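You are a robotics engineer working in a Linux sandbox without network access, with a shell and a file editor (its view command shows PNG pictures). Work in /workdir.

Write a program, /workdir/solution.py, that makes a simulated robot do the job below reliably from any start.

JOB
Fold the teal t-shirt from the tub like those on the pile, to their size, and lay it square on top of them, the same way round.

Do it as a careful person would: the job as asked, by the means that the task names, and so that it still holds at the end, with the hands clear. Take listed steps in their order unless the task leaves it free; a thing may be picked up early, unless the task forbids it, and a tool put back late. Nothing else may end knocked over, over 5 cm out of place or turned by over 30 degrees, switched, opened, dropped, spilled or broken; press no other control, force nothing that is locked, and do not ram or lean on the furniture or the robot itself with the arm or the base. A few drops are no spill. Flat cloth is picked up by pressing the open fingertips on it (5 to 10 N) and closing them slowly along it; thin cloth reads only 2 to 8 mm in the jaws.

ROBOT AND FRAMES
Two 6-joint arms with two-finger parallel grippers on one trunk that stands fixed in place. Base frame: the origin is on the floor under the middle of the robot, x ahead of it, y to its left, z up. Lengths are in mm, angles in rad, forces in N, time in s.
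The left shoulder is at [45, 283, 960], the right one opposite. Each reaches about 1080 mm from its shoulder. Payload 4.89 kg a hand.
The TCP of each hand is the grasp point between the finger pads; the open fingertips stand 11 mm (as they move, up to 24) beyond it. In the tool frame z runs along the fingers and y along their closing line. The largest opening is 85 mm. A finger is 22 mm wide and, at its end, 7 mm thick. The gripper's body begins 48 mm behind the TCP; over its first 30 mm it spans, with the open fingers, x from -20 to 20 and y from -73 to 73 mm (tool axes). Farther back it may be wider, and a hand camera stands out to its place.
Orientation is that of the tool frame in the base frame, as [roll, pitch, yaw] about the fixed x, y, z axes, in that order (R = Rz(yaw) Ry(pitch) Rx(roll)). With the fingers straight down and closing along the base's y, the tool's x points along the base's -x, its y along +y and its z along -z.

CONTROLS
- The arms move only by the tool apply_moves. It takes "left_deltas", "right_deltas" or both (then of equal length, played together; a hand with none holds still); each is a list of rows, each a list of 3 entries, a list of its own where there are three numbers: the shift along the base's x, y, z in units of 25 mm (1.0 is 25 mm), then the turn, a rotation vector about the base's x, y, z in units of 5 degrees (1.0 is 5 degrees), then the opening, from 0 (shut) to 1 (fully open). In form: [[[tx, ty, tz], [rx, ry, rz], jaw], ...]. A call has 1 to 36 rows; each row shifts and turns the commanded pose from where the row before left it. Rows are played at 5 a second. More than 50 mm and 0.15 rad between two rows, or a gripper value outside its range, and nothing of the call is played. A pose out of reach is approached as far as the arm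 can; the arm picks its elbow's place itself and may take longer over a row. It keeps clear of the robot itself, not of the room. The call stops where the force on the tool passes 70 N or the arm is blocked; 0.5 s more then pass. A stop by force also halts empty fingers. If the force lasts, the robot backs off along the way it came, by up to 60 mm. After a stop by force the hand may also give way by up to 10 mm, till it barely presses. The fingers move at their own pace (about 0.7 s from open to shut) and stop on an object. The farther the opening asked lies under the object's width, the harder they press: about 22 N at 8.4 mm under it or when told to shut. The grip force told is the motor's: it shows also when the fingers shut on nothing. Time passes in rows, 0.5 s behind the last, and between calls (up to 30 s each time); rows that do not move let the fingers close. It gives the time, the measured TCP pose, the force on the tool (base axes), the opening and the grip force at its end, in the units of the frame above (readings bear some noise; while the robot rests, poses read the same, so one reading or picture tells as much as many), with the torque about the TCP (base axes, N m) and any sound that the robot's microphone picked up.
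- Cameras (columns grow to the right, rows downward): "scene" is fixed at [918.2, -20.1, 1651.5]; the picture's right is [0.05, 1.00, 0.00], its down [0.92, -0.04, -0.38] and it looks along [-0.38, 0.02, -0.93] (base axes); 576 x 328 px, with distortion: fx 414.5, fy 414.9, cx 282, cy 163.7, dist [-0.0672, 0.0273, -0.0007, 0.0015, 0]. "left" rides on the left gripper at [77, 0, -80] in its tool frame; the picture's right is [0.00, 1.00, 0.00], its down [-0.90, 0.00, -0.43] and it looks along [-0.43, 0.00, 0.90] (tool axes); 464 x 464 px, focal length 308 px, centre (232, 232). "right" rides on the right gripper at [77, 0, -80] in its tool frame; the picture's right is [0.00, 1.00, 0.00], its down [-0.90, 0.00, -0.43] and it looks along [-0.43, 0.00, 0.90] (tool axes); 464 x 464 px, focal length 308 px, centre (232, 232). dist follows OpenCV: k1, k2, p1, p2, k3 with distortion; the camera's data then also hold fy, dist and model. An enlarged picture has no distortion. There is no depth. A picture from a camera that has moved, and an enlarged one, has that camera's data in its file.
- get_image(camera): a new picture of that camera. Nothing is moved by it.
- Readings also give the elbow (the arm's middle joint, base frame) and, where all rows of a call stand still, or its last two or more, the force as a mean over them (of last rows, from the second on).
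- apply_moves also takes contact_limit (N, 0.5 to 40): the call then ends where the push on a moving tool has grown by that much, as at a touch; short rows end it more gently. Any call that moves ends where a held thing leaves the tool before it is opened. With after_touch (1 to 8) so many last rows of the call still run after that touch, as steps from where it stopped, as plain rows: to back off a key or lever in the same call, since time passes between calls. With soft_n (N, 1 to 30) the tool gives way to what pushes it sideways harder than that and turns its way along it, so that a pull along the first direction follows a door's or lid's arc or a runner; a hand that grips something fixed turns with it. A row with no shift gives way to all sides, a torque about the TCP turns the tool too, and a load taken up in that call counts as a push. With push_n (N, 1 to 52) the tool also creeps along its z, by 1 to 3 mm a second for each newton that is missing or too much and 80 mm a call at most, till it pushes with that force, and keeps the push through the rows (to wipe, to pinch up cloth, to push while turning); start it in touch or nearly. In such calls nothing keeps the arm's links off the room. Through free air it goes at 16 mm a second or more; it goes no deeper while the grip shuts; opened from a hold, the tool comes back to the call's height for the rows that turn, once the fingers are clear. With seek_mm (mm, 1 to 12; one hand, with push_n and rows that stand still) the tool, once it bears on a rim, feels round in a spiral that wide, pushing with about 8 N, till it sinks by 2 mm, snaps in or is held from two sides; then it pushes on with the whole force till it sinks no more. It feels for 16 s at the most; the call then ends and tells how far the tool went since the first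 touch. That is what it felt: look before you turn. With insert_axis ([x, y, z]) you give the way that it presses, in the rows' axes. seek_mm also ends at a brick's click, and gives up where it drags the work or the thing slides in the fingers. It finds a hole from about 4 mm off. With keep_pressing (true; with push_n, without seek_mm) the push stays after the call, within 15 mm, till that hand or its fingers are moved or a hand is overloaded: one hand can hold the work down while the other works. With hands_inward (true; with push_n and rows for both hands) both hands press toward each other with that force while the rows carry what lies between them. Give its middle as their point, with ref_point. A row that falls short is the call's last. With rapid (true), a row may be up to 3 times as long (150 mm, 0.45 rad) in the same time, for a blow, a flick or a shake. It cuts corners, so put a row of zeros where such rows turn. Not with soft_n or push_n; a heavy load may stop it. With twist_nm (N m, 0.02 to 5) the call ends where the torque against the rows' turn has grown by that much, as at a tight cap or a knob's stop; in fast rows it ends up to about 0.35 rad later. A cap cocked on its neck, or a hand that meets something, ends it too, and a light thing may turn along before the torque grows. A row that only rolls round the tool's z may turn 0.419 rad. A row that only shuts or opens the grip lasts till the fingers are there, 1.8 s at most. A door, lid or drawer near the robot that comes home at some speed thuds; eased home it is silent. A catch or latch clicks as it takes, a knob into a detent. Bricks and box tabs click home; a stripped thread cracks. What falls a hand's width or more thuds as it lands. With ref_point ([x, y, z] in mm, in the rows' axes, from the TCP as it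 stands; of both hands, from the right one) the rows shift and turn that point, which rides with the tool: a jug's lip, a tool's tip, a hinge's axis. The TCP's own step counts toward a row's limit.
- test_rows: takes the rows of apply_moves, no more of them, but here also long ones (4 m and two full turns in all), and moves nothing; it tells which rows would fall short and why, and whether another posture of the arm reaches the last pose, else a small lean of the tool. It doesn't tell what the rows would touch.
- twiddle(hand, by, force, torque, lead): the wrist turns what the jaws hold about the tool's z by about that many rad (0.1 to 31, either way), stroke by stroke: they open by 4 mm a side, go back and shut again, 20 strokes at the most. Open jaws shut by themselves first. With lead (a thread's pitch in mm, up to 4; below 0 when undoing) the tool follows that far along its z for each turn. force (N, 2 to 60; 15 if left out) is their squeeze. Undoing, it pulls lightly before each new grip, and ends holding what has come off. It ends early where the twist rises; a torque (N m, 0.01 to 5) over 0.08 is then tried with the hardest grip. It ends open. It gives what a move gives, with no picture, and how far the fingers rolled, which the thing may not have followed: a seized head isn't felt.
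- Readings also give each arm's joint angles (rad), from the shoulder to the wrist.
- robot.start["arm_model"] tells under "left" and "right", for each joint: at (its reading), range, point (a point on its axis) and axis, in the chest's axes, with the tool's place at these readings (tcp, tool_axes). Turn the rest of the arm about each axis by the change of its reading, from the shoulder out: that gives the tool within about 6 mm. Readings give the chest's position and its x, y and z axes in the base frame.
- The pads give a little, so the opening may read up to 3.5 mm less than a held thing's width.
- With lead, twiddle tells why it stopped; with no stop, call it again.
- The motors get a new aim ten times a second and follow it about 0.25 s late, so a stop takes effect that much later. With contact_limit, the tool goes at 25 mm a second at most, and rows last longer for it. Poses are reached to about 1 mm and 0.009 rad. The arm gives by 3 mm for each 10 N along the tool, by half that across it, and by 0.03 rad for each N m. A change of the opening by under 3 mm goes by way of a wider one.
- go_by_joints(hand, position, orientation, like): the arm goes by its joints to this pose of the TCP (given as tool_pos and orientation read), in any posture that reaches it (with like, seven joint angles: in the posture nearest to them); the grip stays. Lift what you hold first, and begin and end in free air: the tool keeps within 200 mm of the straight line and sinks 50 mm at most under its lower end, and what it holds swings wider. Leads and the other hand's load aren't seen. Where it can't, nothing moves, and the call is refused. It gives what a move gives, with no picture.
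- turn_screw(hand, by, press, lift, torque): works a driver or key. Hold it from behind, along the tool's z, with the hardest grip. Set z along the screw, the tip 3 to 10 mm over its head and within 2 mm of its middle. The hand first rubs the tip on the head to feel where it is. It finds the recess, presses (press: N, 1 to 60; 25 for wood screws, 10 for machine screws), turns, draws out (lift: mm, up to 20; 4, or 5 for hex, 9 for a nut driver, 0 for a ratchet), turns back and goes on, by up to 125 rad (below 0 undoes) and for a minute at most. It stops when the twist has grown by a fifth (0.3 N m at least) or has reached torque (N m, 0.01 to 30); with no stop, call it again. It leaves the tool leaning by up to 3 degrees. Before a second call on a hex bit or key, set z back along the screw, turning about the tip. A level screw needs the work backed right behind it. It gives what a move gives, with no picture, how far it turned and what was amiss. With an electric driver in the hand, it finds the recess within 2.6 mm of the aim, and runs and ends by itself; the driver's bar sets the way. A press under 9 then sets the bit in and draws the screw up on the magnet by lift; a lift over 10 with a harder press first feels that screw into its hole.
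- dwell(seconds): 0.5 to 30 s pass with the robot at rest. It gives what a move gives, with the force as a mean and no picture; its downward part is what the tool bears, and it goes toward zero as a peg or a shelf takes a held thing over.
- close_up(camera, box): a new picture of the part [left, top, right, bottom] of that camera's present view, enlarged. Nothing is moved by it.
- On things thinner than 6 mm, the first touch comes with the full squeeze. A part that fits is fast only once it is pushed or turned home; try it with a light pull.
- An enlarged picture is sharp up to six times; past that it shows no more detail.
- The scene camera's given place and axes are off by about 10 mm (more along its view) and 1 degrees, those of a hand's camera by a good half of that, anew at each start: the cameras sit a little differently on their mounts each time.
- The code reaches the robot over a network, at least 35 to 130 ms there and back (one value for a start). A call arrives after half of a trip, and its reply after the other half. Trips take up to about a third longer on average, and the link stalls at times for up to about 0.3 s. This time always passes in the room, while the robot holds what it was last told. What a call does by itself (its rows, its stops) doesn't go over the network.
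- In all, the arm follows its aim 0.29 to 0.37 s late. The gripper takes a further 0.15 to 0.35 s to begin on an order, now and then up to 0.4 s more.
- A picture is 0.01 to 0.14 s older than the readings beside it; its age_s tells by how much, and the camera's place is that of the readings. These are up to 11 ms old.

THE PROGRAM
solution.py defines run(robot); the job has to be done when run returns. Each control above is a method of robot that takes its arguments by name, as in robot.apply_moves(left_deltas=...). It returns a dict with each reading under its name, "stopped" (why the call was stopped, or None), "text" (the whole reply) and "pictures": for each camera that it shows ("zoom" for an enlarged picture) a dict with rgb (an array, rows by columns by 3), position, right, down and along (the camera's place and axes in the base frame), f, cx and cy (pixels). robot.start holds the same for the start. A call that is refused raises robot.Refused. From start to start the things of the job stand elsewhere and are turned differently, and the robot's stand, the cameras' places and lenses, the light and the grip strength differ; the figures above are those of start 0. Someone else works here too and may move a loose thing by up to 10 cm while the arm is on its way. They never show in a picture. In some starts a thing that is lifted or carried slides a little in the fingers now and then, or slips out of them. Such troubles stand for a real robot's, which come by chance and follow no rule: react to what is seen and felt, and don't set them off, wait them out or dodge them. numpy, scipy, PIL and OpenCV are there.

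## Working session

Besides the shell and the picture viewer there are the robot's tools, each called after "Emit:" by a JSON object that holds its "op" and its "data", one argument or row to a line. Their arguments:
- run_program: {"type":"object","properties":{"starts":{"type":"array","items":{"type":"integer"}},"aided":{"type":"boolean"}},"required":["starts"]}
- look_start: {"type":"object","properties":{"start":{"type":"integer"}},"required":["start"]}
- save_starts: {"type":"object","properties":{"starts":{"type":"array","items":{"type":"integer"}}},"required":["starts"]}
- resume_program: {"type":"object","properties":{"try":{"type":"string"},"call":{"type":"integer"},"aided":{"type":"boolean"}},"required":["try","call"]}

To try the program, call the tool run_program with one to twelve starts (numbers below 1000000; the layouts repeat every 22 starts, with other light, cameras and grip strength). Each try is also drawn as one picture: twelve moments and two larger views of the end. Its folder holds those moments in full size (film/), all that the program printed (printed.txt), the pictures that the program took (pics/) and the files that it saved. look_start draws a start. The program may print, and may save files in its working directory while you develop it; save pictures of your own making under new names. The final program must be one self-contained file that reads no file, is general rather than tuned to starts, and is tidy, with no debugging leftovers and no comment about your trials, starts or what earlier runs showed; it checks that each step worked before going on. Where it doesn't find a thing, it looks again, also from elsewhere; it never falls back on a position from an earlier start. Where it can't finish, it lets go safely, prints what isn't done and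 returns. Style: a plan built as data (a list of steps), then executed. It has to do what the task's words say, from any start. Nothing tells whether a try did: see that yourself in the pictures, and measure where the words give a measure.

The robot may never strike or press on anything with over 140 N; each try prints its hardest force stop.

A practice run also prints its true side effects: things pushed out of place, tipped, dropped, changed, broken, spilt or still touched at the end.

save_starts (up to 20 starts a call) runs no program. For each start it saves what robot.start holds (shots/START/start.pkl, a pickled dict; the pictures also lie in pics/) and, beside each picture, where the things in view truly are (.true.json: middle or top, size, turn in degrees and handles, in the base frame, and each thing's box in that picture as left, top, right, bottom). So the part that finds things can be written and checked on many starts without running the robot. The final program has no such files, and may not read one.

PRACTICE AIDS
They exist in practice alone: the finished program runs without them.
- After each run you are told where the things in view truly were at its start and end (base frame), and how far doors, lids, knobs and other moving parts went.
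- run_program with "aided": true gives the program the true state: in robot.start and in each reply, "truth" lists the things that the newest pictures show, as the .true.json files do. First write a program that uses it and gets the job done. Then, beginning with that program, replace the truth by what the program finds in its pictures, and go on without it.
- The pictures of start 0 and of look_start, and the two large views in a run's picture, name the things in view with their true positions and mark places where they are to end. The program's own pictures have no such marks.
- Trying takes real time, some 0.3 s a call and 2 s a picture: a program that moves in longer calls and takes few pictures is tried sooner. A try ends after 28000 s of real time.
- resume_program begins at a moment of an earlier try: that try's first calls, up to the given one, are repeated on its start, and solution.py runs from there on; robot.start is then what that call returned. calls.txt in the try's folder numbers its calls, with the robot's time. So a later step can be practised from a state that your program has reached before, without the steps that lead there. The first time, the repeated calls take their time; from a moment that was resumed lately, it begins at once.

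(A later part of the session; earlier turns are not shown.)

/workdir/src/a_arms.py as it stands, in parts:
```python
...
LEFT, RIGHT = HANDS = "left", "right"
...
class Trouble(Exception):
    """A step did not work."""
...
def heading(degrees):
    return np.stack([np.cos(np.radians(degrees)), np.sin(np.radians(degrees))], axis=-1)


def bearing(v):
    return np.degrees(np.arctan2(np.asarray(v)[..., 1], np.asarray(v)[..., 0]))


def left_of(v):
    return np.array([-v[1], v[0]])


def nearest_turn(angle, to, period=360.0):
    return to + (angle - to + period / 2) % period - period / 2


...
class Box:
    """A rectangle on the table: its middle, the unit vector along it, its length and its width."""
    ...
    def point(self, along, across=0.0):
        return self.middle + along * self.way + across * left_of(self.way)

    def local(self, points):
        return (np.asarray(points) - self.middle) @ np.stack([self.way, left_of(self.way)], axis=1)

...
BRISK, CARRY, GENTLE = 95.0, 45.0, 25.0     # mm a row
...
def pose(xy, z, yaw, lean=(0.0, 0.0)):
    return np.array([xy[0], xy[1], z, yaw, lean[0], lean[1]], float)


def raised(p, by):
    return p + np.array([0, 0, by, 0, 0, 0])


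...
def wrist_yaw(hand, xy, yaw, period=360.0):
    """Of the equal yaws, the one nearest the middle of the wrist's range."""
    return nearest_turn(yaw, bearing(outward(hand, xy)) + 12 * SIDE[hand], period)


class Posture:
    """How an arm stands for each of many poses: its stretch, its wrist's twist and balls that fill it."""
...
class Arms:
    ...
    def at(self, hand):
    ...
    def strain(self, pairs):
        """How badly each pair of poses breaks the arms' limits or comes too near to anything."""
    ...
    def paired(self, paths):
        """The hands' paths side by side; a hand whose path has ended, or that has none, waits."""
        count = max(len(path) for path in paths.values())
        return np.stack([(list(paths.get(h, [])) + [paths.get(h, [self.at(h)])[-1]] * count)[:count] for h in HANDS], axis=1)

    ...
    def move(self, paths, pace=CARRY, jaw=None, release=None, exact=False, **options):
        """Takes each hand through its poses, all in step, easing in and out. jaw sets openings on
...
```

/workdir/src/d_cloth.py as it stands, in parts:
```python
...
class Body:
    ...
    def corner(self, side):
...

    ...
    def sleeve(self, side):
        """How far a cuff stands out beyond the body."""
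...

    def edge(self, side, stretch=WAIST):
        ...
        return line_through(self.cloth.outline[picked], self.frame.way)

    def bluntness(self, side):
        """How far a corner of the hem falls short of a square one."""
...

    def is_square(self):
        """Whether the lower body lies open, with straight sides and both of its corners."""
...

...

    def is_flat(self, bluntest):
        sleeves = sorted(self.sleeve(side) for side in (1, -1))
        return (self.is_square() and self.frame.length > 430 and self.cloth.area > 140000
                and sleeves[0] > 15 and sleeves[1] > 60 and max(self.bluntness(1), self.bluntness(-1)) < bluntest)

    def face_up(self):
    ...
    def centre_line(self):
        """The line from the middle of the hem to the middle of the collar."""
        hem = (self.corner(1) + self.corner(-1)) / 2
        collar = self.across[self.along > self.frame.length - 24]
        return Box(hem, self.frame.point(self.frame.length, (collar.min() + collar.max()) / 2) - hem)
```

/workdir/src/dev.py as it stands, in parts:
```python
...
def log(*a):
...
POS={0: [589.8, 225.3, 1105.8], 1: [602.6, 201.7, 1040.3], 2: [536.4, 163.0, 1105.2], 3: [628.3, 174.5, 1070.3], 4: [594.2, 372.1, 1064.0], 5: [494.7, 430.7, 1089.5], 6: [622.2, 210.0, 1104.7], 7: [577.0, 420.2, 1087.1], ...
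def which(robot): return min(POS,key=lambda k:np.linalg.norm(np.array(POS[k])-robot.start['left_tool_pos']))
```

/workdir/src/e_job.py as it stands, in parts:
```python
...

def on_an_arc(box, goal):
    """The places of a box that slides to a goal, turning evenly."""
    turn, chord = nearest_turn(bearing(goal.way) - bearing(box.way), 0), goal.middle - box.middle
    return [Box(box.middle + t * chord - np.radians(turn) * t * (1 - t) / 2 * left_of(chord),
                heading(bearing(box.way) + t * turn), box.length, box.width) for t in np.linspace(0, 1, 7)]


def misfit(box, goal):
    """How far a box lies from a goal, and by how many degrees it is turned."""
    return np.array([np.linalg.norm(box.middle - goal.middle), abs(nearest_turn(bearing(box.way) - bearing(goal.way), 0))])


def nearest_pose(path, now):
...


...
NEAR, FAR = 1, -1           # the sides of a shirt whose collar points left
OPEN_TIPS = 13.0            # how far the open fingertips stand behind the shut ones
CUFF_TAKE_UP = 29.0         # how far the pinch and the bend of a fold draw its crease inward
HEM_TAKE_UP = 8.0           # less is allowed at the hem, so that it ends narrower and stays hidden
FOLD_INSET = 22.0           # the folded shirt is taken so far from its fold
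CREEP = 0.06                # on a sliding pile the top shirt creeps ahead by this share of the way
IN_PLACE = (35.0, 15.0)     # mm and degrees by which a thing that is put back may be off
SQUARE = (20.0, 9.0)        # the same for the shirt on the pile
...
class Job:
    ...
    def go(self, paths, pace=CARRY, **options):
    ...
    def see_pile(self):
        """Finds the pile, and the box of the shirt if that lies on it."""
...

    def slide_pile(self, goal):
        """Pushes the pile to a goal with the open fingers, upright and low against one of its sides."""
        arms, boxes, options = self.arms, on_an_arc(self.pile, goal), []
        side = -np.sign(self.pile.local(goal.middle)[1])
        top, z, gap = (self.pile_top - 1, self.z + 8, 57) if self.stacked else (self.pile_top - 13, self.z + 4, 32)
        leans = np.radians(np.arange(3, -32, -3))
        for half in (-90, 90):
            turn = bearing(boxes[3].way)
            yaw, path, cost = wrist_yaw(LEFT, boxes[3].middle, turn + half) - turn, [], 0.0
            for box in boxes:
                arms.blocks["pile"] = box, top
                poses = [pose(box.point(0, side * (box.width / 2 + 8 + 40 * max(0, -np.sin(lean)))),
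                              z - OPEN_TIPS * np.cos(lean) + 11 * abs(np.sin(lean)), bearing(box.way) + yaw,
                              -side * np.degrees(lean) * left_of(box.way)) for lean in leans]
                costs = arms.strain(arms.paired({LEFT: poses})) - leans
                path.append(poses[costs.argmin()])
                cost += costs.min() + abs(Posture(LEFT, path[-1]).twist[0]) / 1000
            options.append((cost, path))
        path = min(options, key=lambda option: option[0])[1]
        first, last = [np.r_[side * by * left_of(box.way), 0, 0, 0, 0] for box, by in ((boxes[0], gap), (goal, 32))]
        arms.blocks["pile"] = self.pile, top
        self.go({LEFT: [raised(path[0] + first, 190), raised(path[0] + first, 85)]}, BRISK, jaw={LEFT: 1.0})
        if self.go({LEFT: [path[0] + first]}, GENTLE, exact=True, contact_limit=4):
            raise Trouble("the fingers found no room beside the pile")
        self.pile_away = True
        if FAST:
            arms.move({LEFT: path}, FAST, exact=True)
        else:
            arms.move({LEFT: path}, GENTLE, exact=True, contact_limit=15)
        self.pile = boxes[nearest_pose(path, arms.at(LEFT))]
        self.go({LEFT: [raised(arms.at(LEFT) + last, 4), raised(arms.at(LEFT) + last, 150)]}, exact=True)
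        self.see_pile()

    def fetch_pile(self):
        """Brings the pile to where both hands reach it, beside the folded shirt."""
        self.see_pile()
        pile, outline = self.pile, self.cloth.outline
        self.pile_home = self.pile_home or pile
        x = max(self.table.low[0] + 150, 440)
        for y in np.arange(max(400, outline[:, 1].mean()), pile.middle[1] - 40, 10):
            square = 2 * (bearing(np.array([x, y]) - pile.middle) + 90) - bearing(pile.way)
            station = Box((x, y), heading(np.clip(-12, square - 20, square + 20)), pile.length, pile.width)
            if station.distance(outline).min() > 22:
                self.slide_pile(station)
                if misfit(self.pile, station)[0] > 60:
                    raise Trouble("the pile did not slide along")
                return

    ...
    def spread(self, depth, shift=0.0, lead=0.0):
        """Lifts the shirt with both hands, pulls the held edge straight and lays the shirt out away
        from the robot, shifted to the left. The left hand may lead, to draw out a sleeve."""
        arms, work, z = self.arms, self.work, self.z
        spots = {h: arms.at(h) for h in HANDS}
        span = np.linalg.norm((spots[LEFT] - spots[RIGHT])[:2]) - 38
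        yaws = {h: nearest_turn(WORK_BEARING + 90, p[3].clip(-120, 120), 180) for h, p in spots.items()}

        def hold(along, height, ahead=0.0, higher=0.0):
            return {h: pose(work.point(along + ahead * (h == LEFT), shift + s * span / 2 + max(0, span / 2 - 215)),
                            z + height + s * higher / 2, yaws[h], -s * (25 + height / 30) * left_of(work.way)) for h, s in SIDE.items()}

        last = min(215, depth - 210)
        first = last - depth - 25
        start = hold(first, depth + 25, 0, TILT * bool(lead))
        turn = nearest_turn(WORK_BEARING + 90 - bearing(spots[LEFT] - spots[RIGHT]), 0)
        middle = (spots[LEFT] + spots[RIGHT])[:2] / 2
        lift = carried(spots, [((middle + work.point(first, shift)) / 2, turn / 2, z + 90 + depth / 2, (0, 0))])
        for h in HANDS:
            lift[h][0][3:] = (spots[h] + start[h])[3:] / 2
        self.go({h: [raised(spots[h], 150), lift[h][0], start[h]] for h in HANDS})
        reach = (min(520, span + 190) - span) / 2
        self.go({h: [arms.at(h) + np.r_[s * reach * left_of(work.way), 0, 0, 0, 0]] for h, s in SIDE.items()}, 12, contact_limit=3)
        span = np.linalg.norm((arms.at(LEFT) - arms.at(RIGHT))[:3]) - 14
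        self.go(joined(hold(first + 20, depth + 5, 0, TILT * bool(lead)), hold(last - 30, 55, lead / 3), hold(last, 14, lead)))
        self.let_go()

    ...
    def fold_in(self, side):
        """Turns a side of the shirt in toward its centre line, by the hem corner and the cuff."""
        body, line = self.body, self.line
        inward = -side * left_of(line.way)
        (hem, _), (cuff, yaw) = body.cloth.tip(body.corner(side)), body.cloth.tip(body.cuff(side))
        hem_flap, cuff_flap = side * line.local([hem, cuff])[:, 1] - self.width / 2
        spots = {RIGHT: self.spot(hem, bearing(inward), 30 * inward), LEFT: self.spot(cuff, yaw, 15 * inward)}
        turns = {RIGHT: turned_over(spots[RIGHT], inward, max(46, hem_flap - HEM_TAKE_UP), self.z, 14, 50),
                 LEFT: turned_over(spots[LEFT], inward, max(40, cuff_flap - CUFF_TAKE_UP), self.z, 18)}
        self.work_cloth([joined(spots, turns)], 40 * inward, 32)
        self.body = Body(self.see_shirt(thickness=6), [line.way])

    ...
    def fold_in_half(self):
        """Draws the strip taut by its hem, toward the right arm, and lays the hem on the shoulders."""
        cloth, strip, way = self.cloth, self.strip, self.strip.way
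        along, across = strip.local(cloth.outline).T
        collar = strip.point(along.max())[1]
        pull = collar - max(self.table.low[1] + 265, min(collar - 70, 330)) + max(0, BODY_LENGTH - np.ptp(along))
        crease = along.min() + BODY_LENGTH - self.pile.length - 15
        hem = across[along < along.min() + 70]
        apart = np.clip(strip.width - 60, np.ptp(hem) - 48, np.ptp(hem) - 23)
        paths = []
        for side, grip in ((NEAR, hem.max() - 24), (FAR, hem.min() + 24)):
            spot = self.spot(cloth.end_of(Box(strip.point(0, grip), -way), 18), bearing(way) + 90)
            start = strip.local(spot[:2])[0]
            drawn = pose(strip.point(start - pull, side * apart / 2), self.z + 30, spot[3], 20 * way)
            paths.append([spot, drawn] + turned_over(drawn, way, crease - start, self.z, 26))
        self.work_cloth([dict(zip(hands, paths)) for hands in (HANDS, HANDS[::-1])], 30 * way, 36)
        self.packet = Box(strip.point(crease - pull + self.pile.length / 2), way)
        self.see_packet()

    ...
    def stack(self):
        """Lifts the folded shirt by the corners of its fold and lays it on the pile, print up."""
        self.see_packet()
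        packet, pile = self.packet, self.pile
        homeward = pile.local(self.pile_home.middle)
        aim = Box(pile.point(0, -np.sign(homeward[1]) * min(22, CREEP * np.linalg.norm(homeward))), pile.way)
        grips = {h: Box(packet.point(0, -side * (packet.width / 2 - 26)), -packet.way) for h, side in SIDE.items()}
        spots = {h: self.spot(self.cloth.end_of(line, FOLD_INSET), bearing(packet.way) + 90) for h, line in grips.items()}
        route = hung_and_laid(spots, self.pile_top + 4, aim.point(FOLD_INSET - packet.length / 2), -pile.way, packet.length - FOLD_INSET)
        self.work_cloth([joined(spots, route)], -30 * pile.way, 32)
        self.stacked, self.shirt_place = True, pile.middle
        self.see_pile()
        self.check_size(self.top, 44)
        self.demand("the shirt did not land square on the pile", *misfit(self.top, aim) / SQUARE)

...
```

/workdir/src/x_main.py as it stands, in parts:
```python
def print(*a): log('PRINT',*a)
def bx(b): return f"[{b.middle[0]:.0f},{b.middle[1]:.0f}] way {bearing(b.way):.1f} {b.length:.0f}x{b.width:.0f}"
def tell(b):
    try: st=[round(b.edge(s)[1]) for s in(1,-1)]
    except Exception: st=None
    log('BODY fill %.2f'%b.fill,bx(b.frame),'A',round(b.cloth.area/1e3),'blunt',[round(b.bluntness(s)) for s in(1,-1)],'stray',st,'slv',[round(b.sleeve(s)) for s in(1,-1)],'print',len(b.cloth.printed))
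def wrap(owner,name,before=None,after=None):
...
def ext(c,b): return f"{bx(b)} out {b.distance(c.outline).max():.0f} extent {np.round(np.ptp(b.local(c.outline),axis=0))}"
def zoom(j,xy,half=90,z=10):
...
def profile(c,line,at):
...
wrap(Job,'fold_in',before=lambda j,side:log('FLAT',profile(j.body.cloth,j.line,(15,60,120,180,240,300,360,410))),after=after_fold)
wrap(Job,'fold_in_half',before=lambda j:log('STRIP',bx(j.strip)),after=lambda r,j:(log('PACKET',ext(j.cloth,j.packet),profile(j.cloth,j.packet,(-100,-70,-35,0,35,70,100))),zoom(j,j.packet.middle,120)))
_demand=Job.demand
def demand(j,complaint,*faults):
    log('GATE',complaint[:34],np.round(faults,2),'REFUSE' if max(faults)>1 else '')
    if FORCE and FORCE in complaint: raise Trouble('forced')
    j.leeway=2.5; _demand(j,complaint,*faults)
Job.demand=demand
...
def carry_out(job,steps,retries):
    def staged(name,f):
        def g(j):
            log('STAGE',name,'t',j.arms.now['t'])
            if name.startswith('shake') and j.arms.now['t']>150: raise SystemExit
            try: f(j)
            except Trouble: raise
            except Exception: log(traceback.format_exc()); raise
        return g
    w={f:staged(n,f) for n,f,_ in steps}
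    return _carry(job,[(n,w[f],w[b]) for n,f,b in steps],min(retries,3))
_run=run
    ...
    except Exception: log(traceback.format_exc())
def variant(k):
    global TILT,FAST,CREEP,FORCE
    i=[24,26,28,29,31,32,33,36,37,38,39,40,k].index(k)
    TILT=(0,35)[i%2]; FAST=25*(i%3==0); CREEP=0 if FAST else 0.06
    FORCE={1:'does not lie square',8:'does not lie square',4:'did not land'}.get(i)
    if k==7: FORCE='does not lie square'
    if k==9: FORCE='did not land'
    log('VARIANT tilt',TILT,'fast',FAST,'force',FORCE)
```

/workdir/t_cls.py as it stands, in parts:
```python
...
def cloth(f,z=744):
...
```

```bash
cd /workdir; python3 - <<'E'
def sub(path, old, new):
    s=open(path).read(); assert s.count(old)==1,(path,old,s.count(old)); open(path,'w').write(s.replace(old,new))
J='src/e_job.py'; D='src/d_cloth.py'
s=open(J).read(); a=s.index('def on_an_arc'); b=s.index('def misfit')
s=s[:a]+'''def steered(box, goal):
    """The places of a box that is pushed by one side to a goal, in bends no tighter than it can follow."""
    shares, chord = np.linspace(0, 1, 9), goal.middle - box.middle
    ahead = bearing(box.way) + 90 * np.sign(box.local(goal.middle)[1])
    turn = nearest_turn(bearing(goal.way) - bearing(box.way), 0)
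    most = max(0, np.degrees(np.linalg.norm(chord) / 200) - abs(turn)) / 6
    turns = shares * turn + 6 * shares * (1 - shares) * np.clip(nearest_turn(bearing(chord) - ahead - turn / 2, 0), -most, most)
    places = np.cumsum([(0, 0), *heading(ahead + (turns[1:] + turns[:-1]) / 2)], axis=0) * np.linalg.norm(chord) / 8
    places += shares[:, None] * (chord - places[-1])
    return [Box(box.middle + place, heading(bearing(box.way) + turn), box.length, box.width) for place, turn in zip(places, turns)]


'''+s[b:]
a=s.index('    def slide_pile'); b=s.index('    def fetch_pile')
s=s[:a]+'''    def slide_pile(self, goal):
        """Pushes the pile to a goal with the open fingers, as upright as may be. Their tips stay just
        off the table, so that the lowest shirt cannot wedge under them."""
        arms, pile, options = self.arms, self.pile, []
        by_an_end = np.argmax(abs(pile.local(goal.middle))) == 0
        boxes = steered(*[Box(b.middle, left_of(b.way), b.width, b.length) if by_an_end else b for b in (pile, goal)])
        side = -np.sign(boxes[0].local(goal.middle)[1])
        top, gap = (self.pile_top - 1, 50) if self.stacked else (self.pile_top - 13, 32)
        leans, turn = np.radians(np.arange(3, -32, -3)), np.mean(np.unwrap([bearing(b.way) for b in boxes], period=360))
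        for half in (-90, 90):
            yaw, path, cost = wrist_yaw(LEFT, (pile.middle + goal.middle) / 2, turn + half) - turn, [], 0.0
            for box in boxes:
                arms.blocks["pile"] = box, top
                poses = [pose(box.point(0, side * (box.width / 2 + 8 + 40 * max(0, -np.sin(lean)))),
                              self.z + 2.5 - OPEN_TIPS * np.cos(lean) + 11 * abs(np.sin(lean)),
                              nearest_turn(bearing(box.way), turn) + yaw, -side * np.degrees(lean) * left_of(box.way)) for lean in leans]
                costs = arms.strain(arms.paired({LEFT: poses})) + abs(leans)
                path.append(poses[costs.argmin()])
                cost += costs.min() + abs(Posture(LEFT, path[-1]).twist[0]) / 1000
            options.append((cost, path))
        path = min(options, key=lambda option: option[0])[1]
        first, last = [np.r_[side * by * left_of(box.way), 0, 0, 0, 0] for box, by in ((boxes[0], gap), (boxes[-1], 32))]
        arms.blocks["pile"] = pile, top
        self.go({LEFT: [raised(path[0] + first, 190), raised(path[0] + first, 85)]}, BRISK, jaw={LEFT: 1.0})
        self.go({LEFT: [path[0] + first]}, GENTLE, exact=True, contact_limit=4)
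        if arms.at(LEFT)[2] > path[0][2] + 5:
            raise Trouble("the fingers found no room beside the pile")
        self.pile_away = True
        arms.move({LEFT: path}, GENTLE, exact=True)
        reached = boxes[nearest_pose(path, arms.at(LEFT))]
        self.pile = Box(reached.middle, heading(bearing(reached.way) - 90 * by_an_end), pile.length, pile.width)
        self.go({LEFT: [raised(arms.at(LEFT) + last, 4), raised(arms.at(LEFT) + last, 150)]}, exact=True)
        self.see_pile()

'''+s[b:]
open(J,'w').write(s)
sub(J,'''HEM_TAKE_UP = 8.0           # less is allowed at the hem, so that it ends narrower and stays hidden
''','''HEM_TAKE_UP = {NEAR: -2.0, FAR: 8.0}        # less is allowed at the hem, so that it ends narrower and stays hidden
''')
sub(J,'hem_flap - HEM_TAKE_UP)','hem_flap - HEM_TAKE_UP[side])')
sub(J,'''CREEP = 0.06                # on a sliding pile the top shirt creeps ahead by this share of the way
''','')
sub(J,'IN_PLACE = (35.0, 15.0)','IN_PLACE = (32.0, 15.0)')
sub(J,'''        homeward = pile.local(self.pile_home.middle)
        aim = Box(pile.point(0, -np.sign(homeward[1]) * min(22, CREEP * np.linalg.norm(homeward))), pile.way)
''','')
sub(J,'aim.point(FOLD_INSET - packet.length / 2)','pile.point(FOLD_INSET + 5 - packet.length / 2)')
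sub(J,'*misfit(self.top, aim) / SQUARE','*misfit(self.top, pile) / SQUARE')
sub(J,'BODY_LENGTH - self.pile.length - 15','BODY_LENGTH - self.pile.length - 7')
sub(J,'start = hold(first, depth + 25, 0, TILT * bool(lead))','start = hold(first, depth + 25, 0, lead)')
sub(J,'hold(first + 20, depth + 5, 0, TILT * bool(lead))','hold(first + 20, depth + 5, 0, lead)')
sub(J,'The left hand may lead, to draw out a sleeve.','A left hand that holds a cuff leads, being higher\n        at first and further on at last, so that the body hangs square and the sleeve is drawn out.')
sub(D,'''    def is_flat(self, bluntest):
        sleeves = sorted(self.sleeve(side) for side in (1, -1))
        return (self.is_square() and self.frame.length > 430 and self.cloth.area > 140000
                and sleeves[0] > 15 and sleeves[1] > 60 and max(self.bluntness(1), self.bluntness(-1)) < bluntest)
''','''    def shoulder(self, side):
        """How far from the hem a shoulder lies."""
        return self.along[abs(self.across - side * 100) < 6].max()

    def is_flat(self, tuck):
        """Whether all of the shirt lies open, with no corner or shoulder tucked in by more than so much."""
        sleeves = sorted(self.sleeve(side) for side in (1, -1))
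        return (self.is_square() and self.frame.length > 430 and self.cloth.area > 140000 and sleeves[0] > 15 and sleeves[1] > 60
                and max(self.bluntness(1), self.bluntness(-1), 1.3 * abs(self.shoulder(1) - self.shoulder(-1))) < tuck)
''')
sub(D,'''        """The line from the middle of the hem to the middle of the collar."""
        hem = (self.corner(1) + self.corner(-1)) / 2
        collar = self.across[self.along > self.frame.length - 24]
        return Box(hem, self.frame.point(self.frame.length, (collar.min() + collar.max()) / 2) - hem)''','''        """The line from the middle of the hem, between the sides and, as far as they allow, toward the collar."""
        hem = (self.corner(1) + self.corner(-1)) / 2
        sides = bearing(sum(self.edge(side, (40, 240))[0].way for side in (1, -1)))
        collar = self.across[self.along > self.frame.length - 24]
        toward = bearing(self.frame.point(self.frame.length, (collar.min() + collar.max()) / 2) - hem)
        return Box(hem, heading(sides + 0.4 * np.clip(nearest_turn(toward - sides, 0), -4, 4)))''')
X='src/x_main.py'
s=open(X).read(); a=s.index('def variant(k):')
s=s[:a]+'''def variant(k):
    global FORCE
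    FORCE={41:'does not lie square',44:'has not the pile',7:'does not lie square',9:'did not land'}.get(k)
    log('VARIANT force',FORCE)
'''
s=s.replace('''    log('GATE',complaint[:34],np.round(faults,2),'REFUSE' if max(faults)>1 else '')
    if FORCE and FORCE in complaint: raise Trouble('forced')
    j.leeway=2.5; _demand(j,complaint,*faults)''','''    global FORCE
    log('GATE',complaint[:34],np.round(faults,2),'REFUSE' if max(faults)>j.leeway else '')
    if FORCE and FORCE in complaint: FORCE=None; raise Trouble('forced')
    _demand(j,complaint,*faults)''')
s=s.replace("if name.startswith('shake') and j.arms.now['t']>150: raise SystemExit","j.starts=getattr(j,'starts',0)+name.startswith('shake')\n            if j.starts>2 or (j.starts>1 and not hasattr(j.robot.r,'close_up')): raise SystemExit")
s=s.replace("min(retries,3)","min(retries,5)")
s=s.replace('''wrap(Job,'fold_in_half',before=lambda j:log('STRIP',bx(j.strip)),after=lambda r,j:(log('PACKET',ext(j.cloth,j.packet),profile(j.cloth,j.packet,(-100,-70,-35,0,35,70,100))),zoom(j,j.packet.middle,120)))''',
'''wrap(Job,'check_size',before=lambda j,b,bulge:log('PACKET',ext(j.cloth,b),profile(j.cloth,b,(-100,-70,-35,0,35,70,100))) if bulge<40 and j.arms.now['t']>getattr(j,'told',0)+80 and not setattr(j,'told',j.arms.now['t']) else None)''')
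s=s.replace("'print',len(b.cloth.printed))","'print',len(b.cloth.printed),'sh',[round(b.shoulder(s)) if (abs(b.across-s*100)<6).any() else 0 for s in(1,-1)])")
open(X,'w').write(s)
sub('src/dev.py',"def which(robot): return min(POS,key=lambda k:np.linalg.norm(np.array(POS[k])-robot.start['left_tool_pos']))","def which(robot): return ([k for k in POS if np.linalg.norm(np.array(POS[k])-robot.start['left_tool_pos'])<0.8]+[None])[0]")
E
./mk.sh a_arms.py b_sight.py c_table.py d_cloth.py e_job.py f_plan.py dev.py x_main.py; python3 dry.py 0 7 9 19; python3 - <<'E'
import importlib.util,numpy as np
sp=importlib.util.spec_from_file_location('s','/workdir/solution.py'); S=importlib.util.module_from_spec(sp); sp.loader.exec_module(S)
B=lambda x,y,a:S.Box((x,y),S.heading(a),227,202)
for a,b in [(B(448,467,-14),B(486,933,13)),(B(419,500,-14),B(400,804,6)),(B(455,857,29),B(440,480,-13)),(B(463,584,-2),B(486,933,13)),(B(424,815,37),B(455,857,29)),(B(425,744,-16),B(440,430,1.3))]:
    print(*[f"{q.middle[0]:.0f},{q.middle[1]:.0f}@{S.bearing(q.way):.0f}" for q in S.steered(a,b)])
E
grep -n 'l=\[' log.txt | tail -22 | cut -c1-120
```

```text
0 call 12 feel the table ['feel_table', 'carry_out'] {('left', 'low')} [535. 380. 751.] [ 430. -355. 1103.]
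0 PRINT The shirt lies folded on the pile.
0 t 252.9 pics 27 cpu 3
7 call 12 feel the table ['feel_table', 'carry_out'] {('left', 'low')} [625. 630. 751.] [ 430. -105. 1102.]
7 PRINT Could not have the shirt square on the pile: forced
7 t 255.3 pics 26 cpu 3
9 call 12 feel the table ['feel_table', 'carry_out'] {('left', 'low')} [625. 545. 751.] [ 430. -205. 1107.]
9 PRINT Could not lay the shirt on the pile: forced
9 t 250.3 pics 26 cpu 3
19 call 12 feel the table ['feel_table', 'carry_out'] {('left', 'low')} [535. 180. 751.] [ 430. -555. 1113.]
19 call 54 fold the far s ['work_cloth', 'fold_in'] {('table', 12)} [536. 110. 779.] [ 586. -213.  771.]
19 call 55 fold the far s ['let_go', 'work_cloth', 'fold_in'] {('table', 12)} [496. 107. 895.] [ 546. -216.  887.]
19 PRINT Could not lay the shirt on the pile: the shirt did not land square on the pile
19 t 256.0 pics 26 cpu 3
448,467@-14 462,524@-13 475,582@-12 486,640@-10 494,698@-7 499,757@-3 500,816@2 496,875@7 486,933@13
419,500@-14 426,538@-7 428,576@-0 427,614@4 423,652@7 417,690@9 411,728@10 405,766@8 400,804@6
455,857@29 473,812@17 483,765@7 485,717@-1 482,669@-7 474,621@-12 463,574@-14 451,527@-14 440,480@-13
463,584@-2 466,628@-6 472,671@-9 479,715@-9 486,758@-8 491,802@-6 494,846@-1 493,890@5 486,933@13
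424,815@37 427,820@35 431,825@34 435,830@32 439,836@31 443,841@30 447,846@30 451,852@29 455,857@29
425,744@-16 417,705@-7 415,666@-0 416,626@5 421,587@8 427,548@9 433,509@8 437,469@6 440,430@1
725:#94 t=198.0 real=13 n=9 l=[479,398,1121] F=[0,-1,1] w=85.0 r=[430,-555,1113] F=[1,0,1] w=34.0  
729:#96 t=199.9 real=13 n=6 l=[563,35,1123] F=[0,-1,1] w=85.0 r=[430,-555,1113] F=[1,0,1] w=34.0  
735:#98 t=203.4 real=13 n=14 l=[614,-58,819] F=[0,-1,1] w=42.5 r=[457,-74,819] F=[1,0,1] w=42.5  
736:#99 t=204.7 real=13 n=3 l=[615,-58,773] F=[0,-1,1] w=42.5 r=[456,-75,773] F=[1,0,1] w=42.5  
737:#100 t=208.6 real=13 n=7 push_n l=[615,-58,767] F=[0,-1,1] w=4 r=[456,-75,767] F=[1,0,1] w=4  
738:#101 t=216.5 real=13 n=36 l=[337,442,822] F=[0,-1,1] w=4 r=[364,288,819] F=[1,0,1] w=4  
739:#102 t=218.6 real=13 n=7 l=[310,433,938] F=[0,-1,1] w=34.0 r=[335,280,935] F=[1,0,1] w=34.0  
740:#103 t=221.5 real=13 n=11 l=[479,389,1133] F=[0,-1,1] w=85.0 r=[430,-555,1113] F=[1,0,1] w=34.0  
748:#106 t=222.6 real=13 n=2 l=[479,389,1133] F=[0,-1,1] w=85.0 r=[430,-555,1113] F=[1,0,1] w=42.5  
749:#107 t=223.7 real=13 n=2 l=[479,389,1133] F=[0,-1,1] w=85.0 r=[430,-555,1113] F=[1,0,1] w=42.5  
751:#108 t=225.0 real=13 n=3 l=[481,367,1204] F=[0,-1,1] w=85.0 r=[430,-555,1113] F=[1,0,1] w=42.5  
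755:#110 t=226.9 real=13 n=6 l=[412,307,864] F=[0,-1,1] w=42.5  
756:#111 t=228.2 real=13 n=3 l=[412,307,818] F=[0,-1,1] w=42.5  
757:#112 t=232.1 real=13 n=7 push_n l=[412,307,812] F=[0,-1,1] w=4  
759:#114 t=239.5 real=13 n=28 l=[641,-131,854] F=[0,-1,1] w=4  
760:#115 t=241.4 real=13 n=6 l=[641,-131,970] F=[0,-1,1] w=34.0  
761:#116 t=243.7 real=13 n=8 l=[483,376,1121] F=[0,-1,1] w=85.0 r=[430,-555,1113] F=[1,0,1] w=42.5  
765:#118 t=246.4 real=13 n=10 l=[488,233,838] F=[0,-1,1] w=85.0  
766:#119 t=248.3 real=13 n=6 contact_limit l=[488,233,754] F=[0,-1,1] w=85.0  
767:#120 t=252.4 real=13 n=17 l=[361,567,754] F=[0,-1,1] w=85.0  
768:#121 t=254.3 real=13 n=6 l=[353,536,904] F=[0,-1,1] w=85.0  
769:#122 t=256.0 real=13 n=5 l=[417,701,1121] F=[0,-1,1] w=85.0 r=[430,-555,1113] F=[1,0,1] w=42.5  
```

```bash
cd /workdir; ls; ls src; wc -l src/*.py solution.py; cat src/x_main.py
```

```text
dry.py
e1.py
e2.py
fake.py
films.py
flat.py
gap.py
guard_m.pkl
keep
lib.py
lib2.py
log.txt
mk.sh
mont.py
pics
pk.py
runs
sheet.py
shots
sol_011.py
solution.py
src
src_011
src_015
src_018
src_019
src_021
start0
summ.py
t_appr.py
t_cal.py
t_cls.py
t_guard.py
t_guard2.py
t_line.py
t_map.py
t_opt.py
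t_top.py
tb.pkl
viz.py
zs.py
a_arms.py
b_sight.py
c_table.py
d_cloth.py
dev.py
e_job.py
f_plan.py
x_fold.py
x_guard.py
x_look.py
x_main.py
x_push.py
x_survey.py
x_unfold.py
   272 src/a_arms.py
   137 src/b_sight.py
   117 src/c_table.py
   133 src/d_cloth.py
    33 src/dev.py
   553 src/e_job.py
    51 src/f_plan.py
   113 src/x_fold.py
    20 src/x_guard.py
     6 src/x_look.py
    70 src/x_main.py
    13 src/x_push.py
    35 src/x_survey.py
    69 src/x_unfold.py
  1366 solution.py
  2988 total

def print(*a): log('PRINT',*a)
def bx(b): return f"[{b.middle[0]:.0f},{b.middle[1]:.0f}] way {bearing(b.way):.1f} {b.length:.0f}x{b.width:.0f}"
def tell(b):
    try: st=[round(b.edge(s)[1]) for s in(1,-1)]
    except Exception: st=None
    log('BODY fill %.2f'%b.fill,bx(b.frame),'A',round(b.cloth.area/1e3),'blunt',[round(b.bluntness(s)) for s in(1,-1)],'stray',st,'slv',[round(b.sleeve(s)) for s in(1,-1)],'print',len(b.cloth.printed),'sh',[round(b.shoulder(s)) if (abs(b.across-s*100)<6).any() else 0 for s in(1,-1)])
def wrap(owner,name,before=None,after=None):
    f=getattr(owner,name) if owner else globals()[name]
    def g(*a,**k):
        if before: before(*a,**k)
        r=f(*a,**k)
        if after: after(r,*a,**k)
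        return r
    setattr(owner,name,g) if owner else globals().__setitem__(name,g)
wrap(Body,'__init__',after=lambda r,b,*a:tell(b))
def ext(c,b): return f"{bx(b)} out {b.distance(c.outline).max():.0f} extent {np.round(np.ptp(b.local(c.outline),axis=0))}"
def zoom(j,xy,half=90,z=10):
    if not hasattr(j.robot.r,'close_up'): return
    u,v=np.clip(j.view.pixels(np.r_[xy,j.z+z]),half,464-half).astype(int).tolist(); j.robot.close_up('left',[u-half,v-half,u+half,v+half])
def profile(c,line,at):
    al,ac=line.local(c.outline).T
    return ' '.join(f"{a}:{ac[abs(al-a)<4].min():.0f}/{ac[abs(al-a)<4].max():.0f}" for a in at if (abs(al-a)<4).any())
def after_pile(r,j):
    log('PILE',bx(j.pile),j.robot.pile())
    if j.stacked:
        t=j.robot.shirt() or {}
        log('TOP',ext(j.cloth,j.top),'local',np.round(j.pile.local(j.top.middle)),'print',len(j.cloth.printed),np.round(j.top.local(j.cloth.printed.mean(axis=0))),'TRUE',t.get('centre'),t.get('corners'),t.get('top_z'),t.get('lies_open'))
        if j.zoomed!=j.pile_moves: j.zoomed=j.pile_moves; zoom(j,j.top.middle,130,50)
Job.zoomed=-1; Job.pile_moves=0
wrap(Job,'slide_pile',before=lambda j,g:(setattr(j,'pile_moves',j.pile_moves+1),log('SLIDE to',bx(g))))
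wrap(Job,'see_pile',after=after_pile)
wrap(Job,'see_tub',after=lambda r,j:log('TUB',bx(j.tub),(j.robot.tub() or {}).get('centre'),(j.robot.tub() or {}).get('yaw')))
wrap(Job,'feel_table',after=lambda r,j:log('TABLE',j.table.z,round(j.z,1),j.table.low,round(j.pile_top,1)))
wrap(Job,'lay_again',before=lambda j,b:log('STAGE side',b.is_square(),b.is_known(),b.face_up()))
wrap(Job,'spread',before=lambda j,depth,shift=0,lead=0:log('SPREAD',depth,shift,lead))
def after_fold(r,j,side):
    log('PROFILE',side,profile(j.cloth,j.line,(15,60,120,180,240,300,360,410))); zoom(j,j.line.point(235),125)
wrap(Job,'fold_in',before=lambda j,side:log('FLAT',profile(j.body.cloth,j.line,(15,60,120,180,240,300,360,410))),after=after_fold)
wrap(Job,'check_size',before=lambda j,b,bulge:log('PACKET',ext(j.cloth,b),profile(j.cloth,b,(-100,-70,-35,0,35,70,100))) if bulge<40 and j.arms.now['t']>getattr(j,'told',0)+80 and not setattr(j,'told',j.arms.now['t']) else None)
_demand=Job.demand
def demand(j,complaint,*faults):
    global FORCE
    log('GATE',complaint[:34],np.round(faults,2),'REFUSE' if max(faults)>j.leeway else '')
    if FORCE and FORCE in complaint: FORCE=None; raise Trouble('forced')
    _demand(j,complaint,*faults)
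Job.demand=demand
_carry=carry_out
def carry_out(job,steps,retries):
    def staged(name,f):
        def g(j):
            log('STAGE',name,'t',j.arms.now['t'])
            j.starts=getattr(j,'starts',0)+name.startswith('shake')
            if j.starts>2 or (j.starts>1 and not hasattr(j.robot.r,'close_up')): raise SystemExit
            try: f(j)
            except Trouble: raise
            except Exception: log(traceback.format_exc()); raise
        return g
    w={f:staged(n,f) for n,f,_ in steps}
    return _carry(job,[(n,w[f],w[b]) for n,f,b in steps],min(retries,5))
_run=run
def run(robot):
    k=which(robot); log('START',k); variant(k)
    try: _run(Spy(robot))
    except SystemExit: log('STOPPED AT NEW START')
    except Exception: log(traceback.format_exc())
def variant(k):
    global FORCE
    FORCE={41:'does not lie square',44:'has not the pile',7:'does not lie square',9:'did not land'}.get(k)
    log('VARIANT force',FORCE)
```

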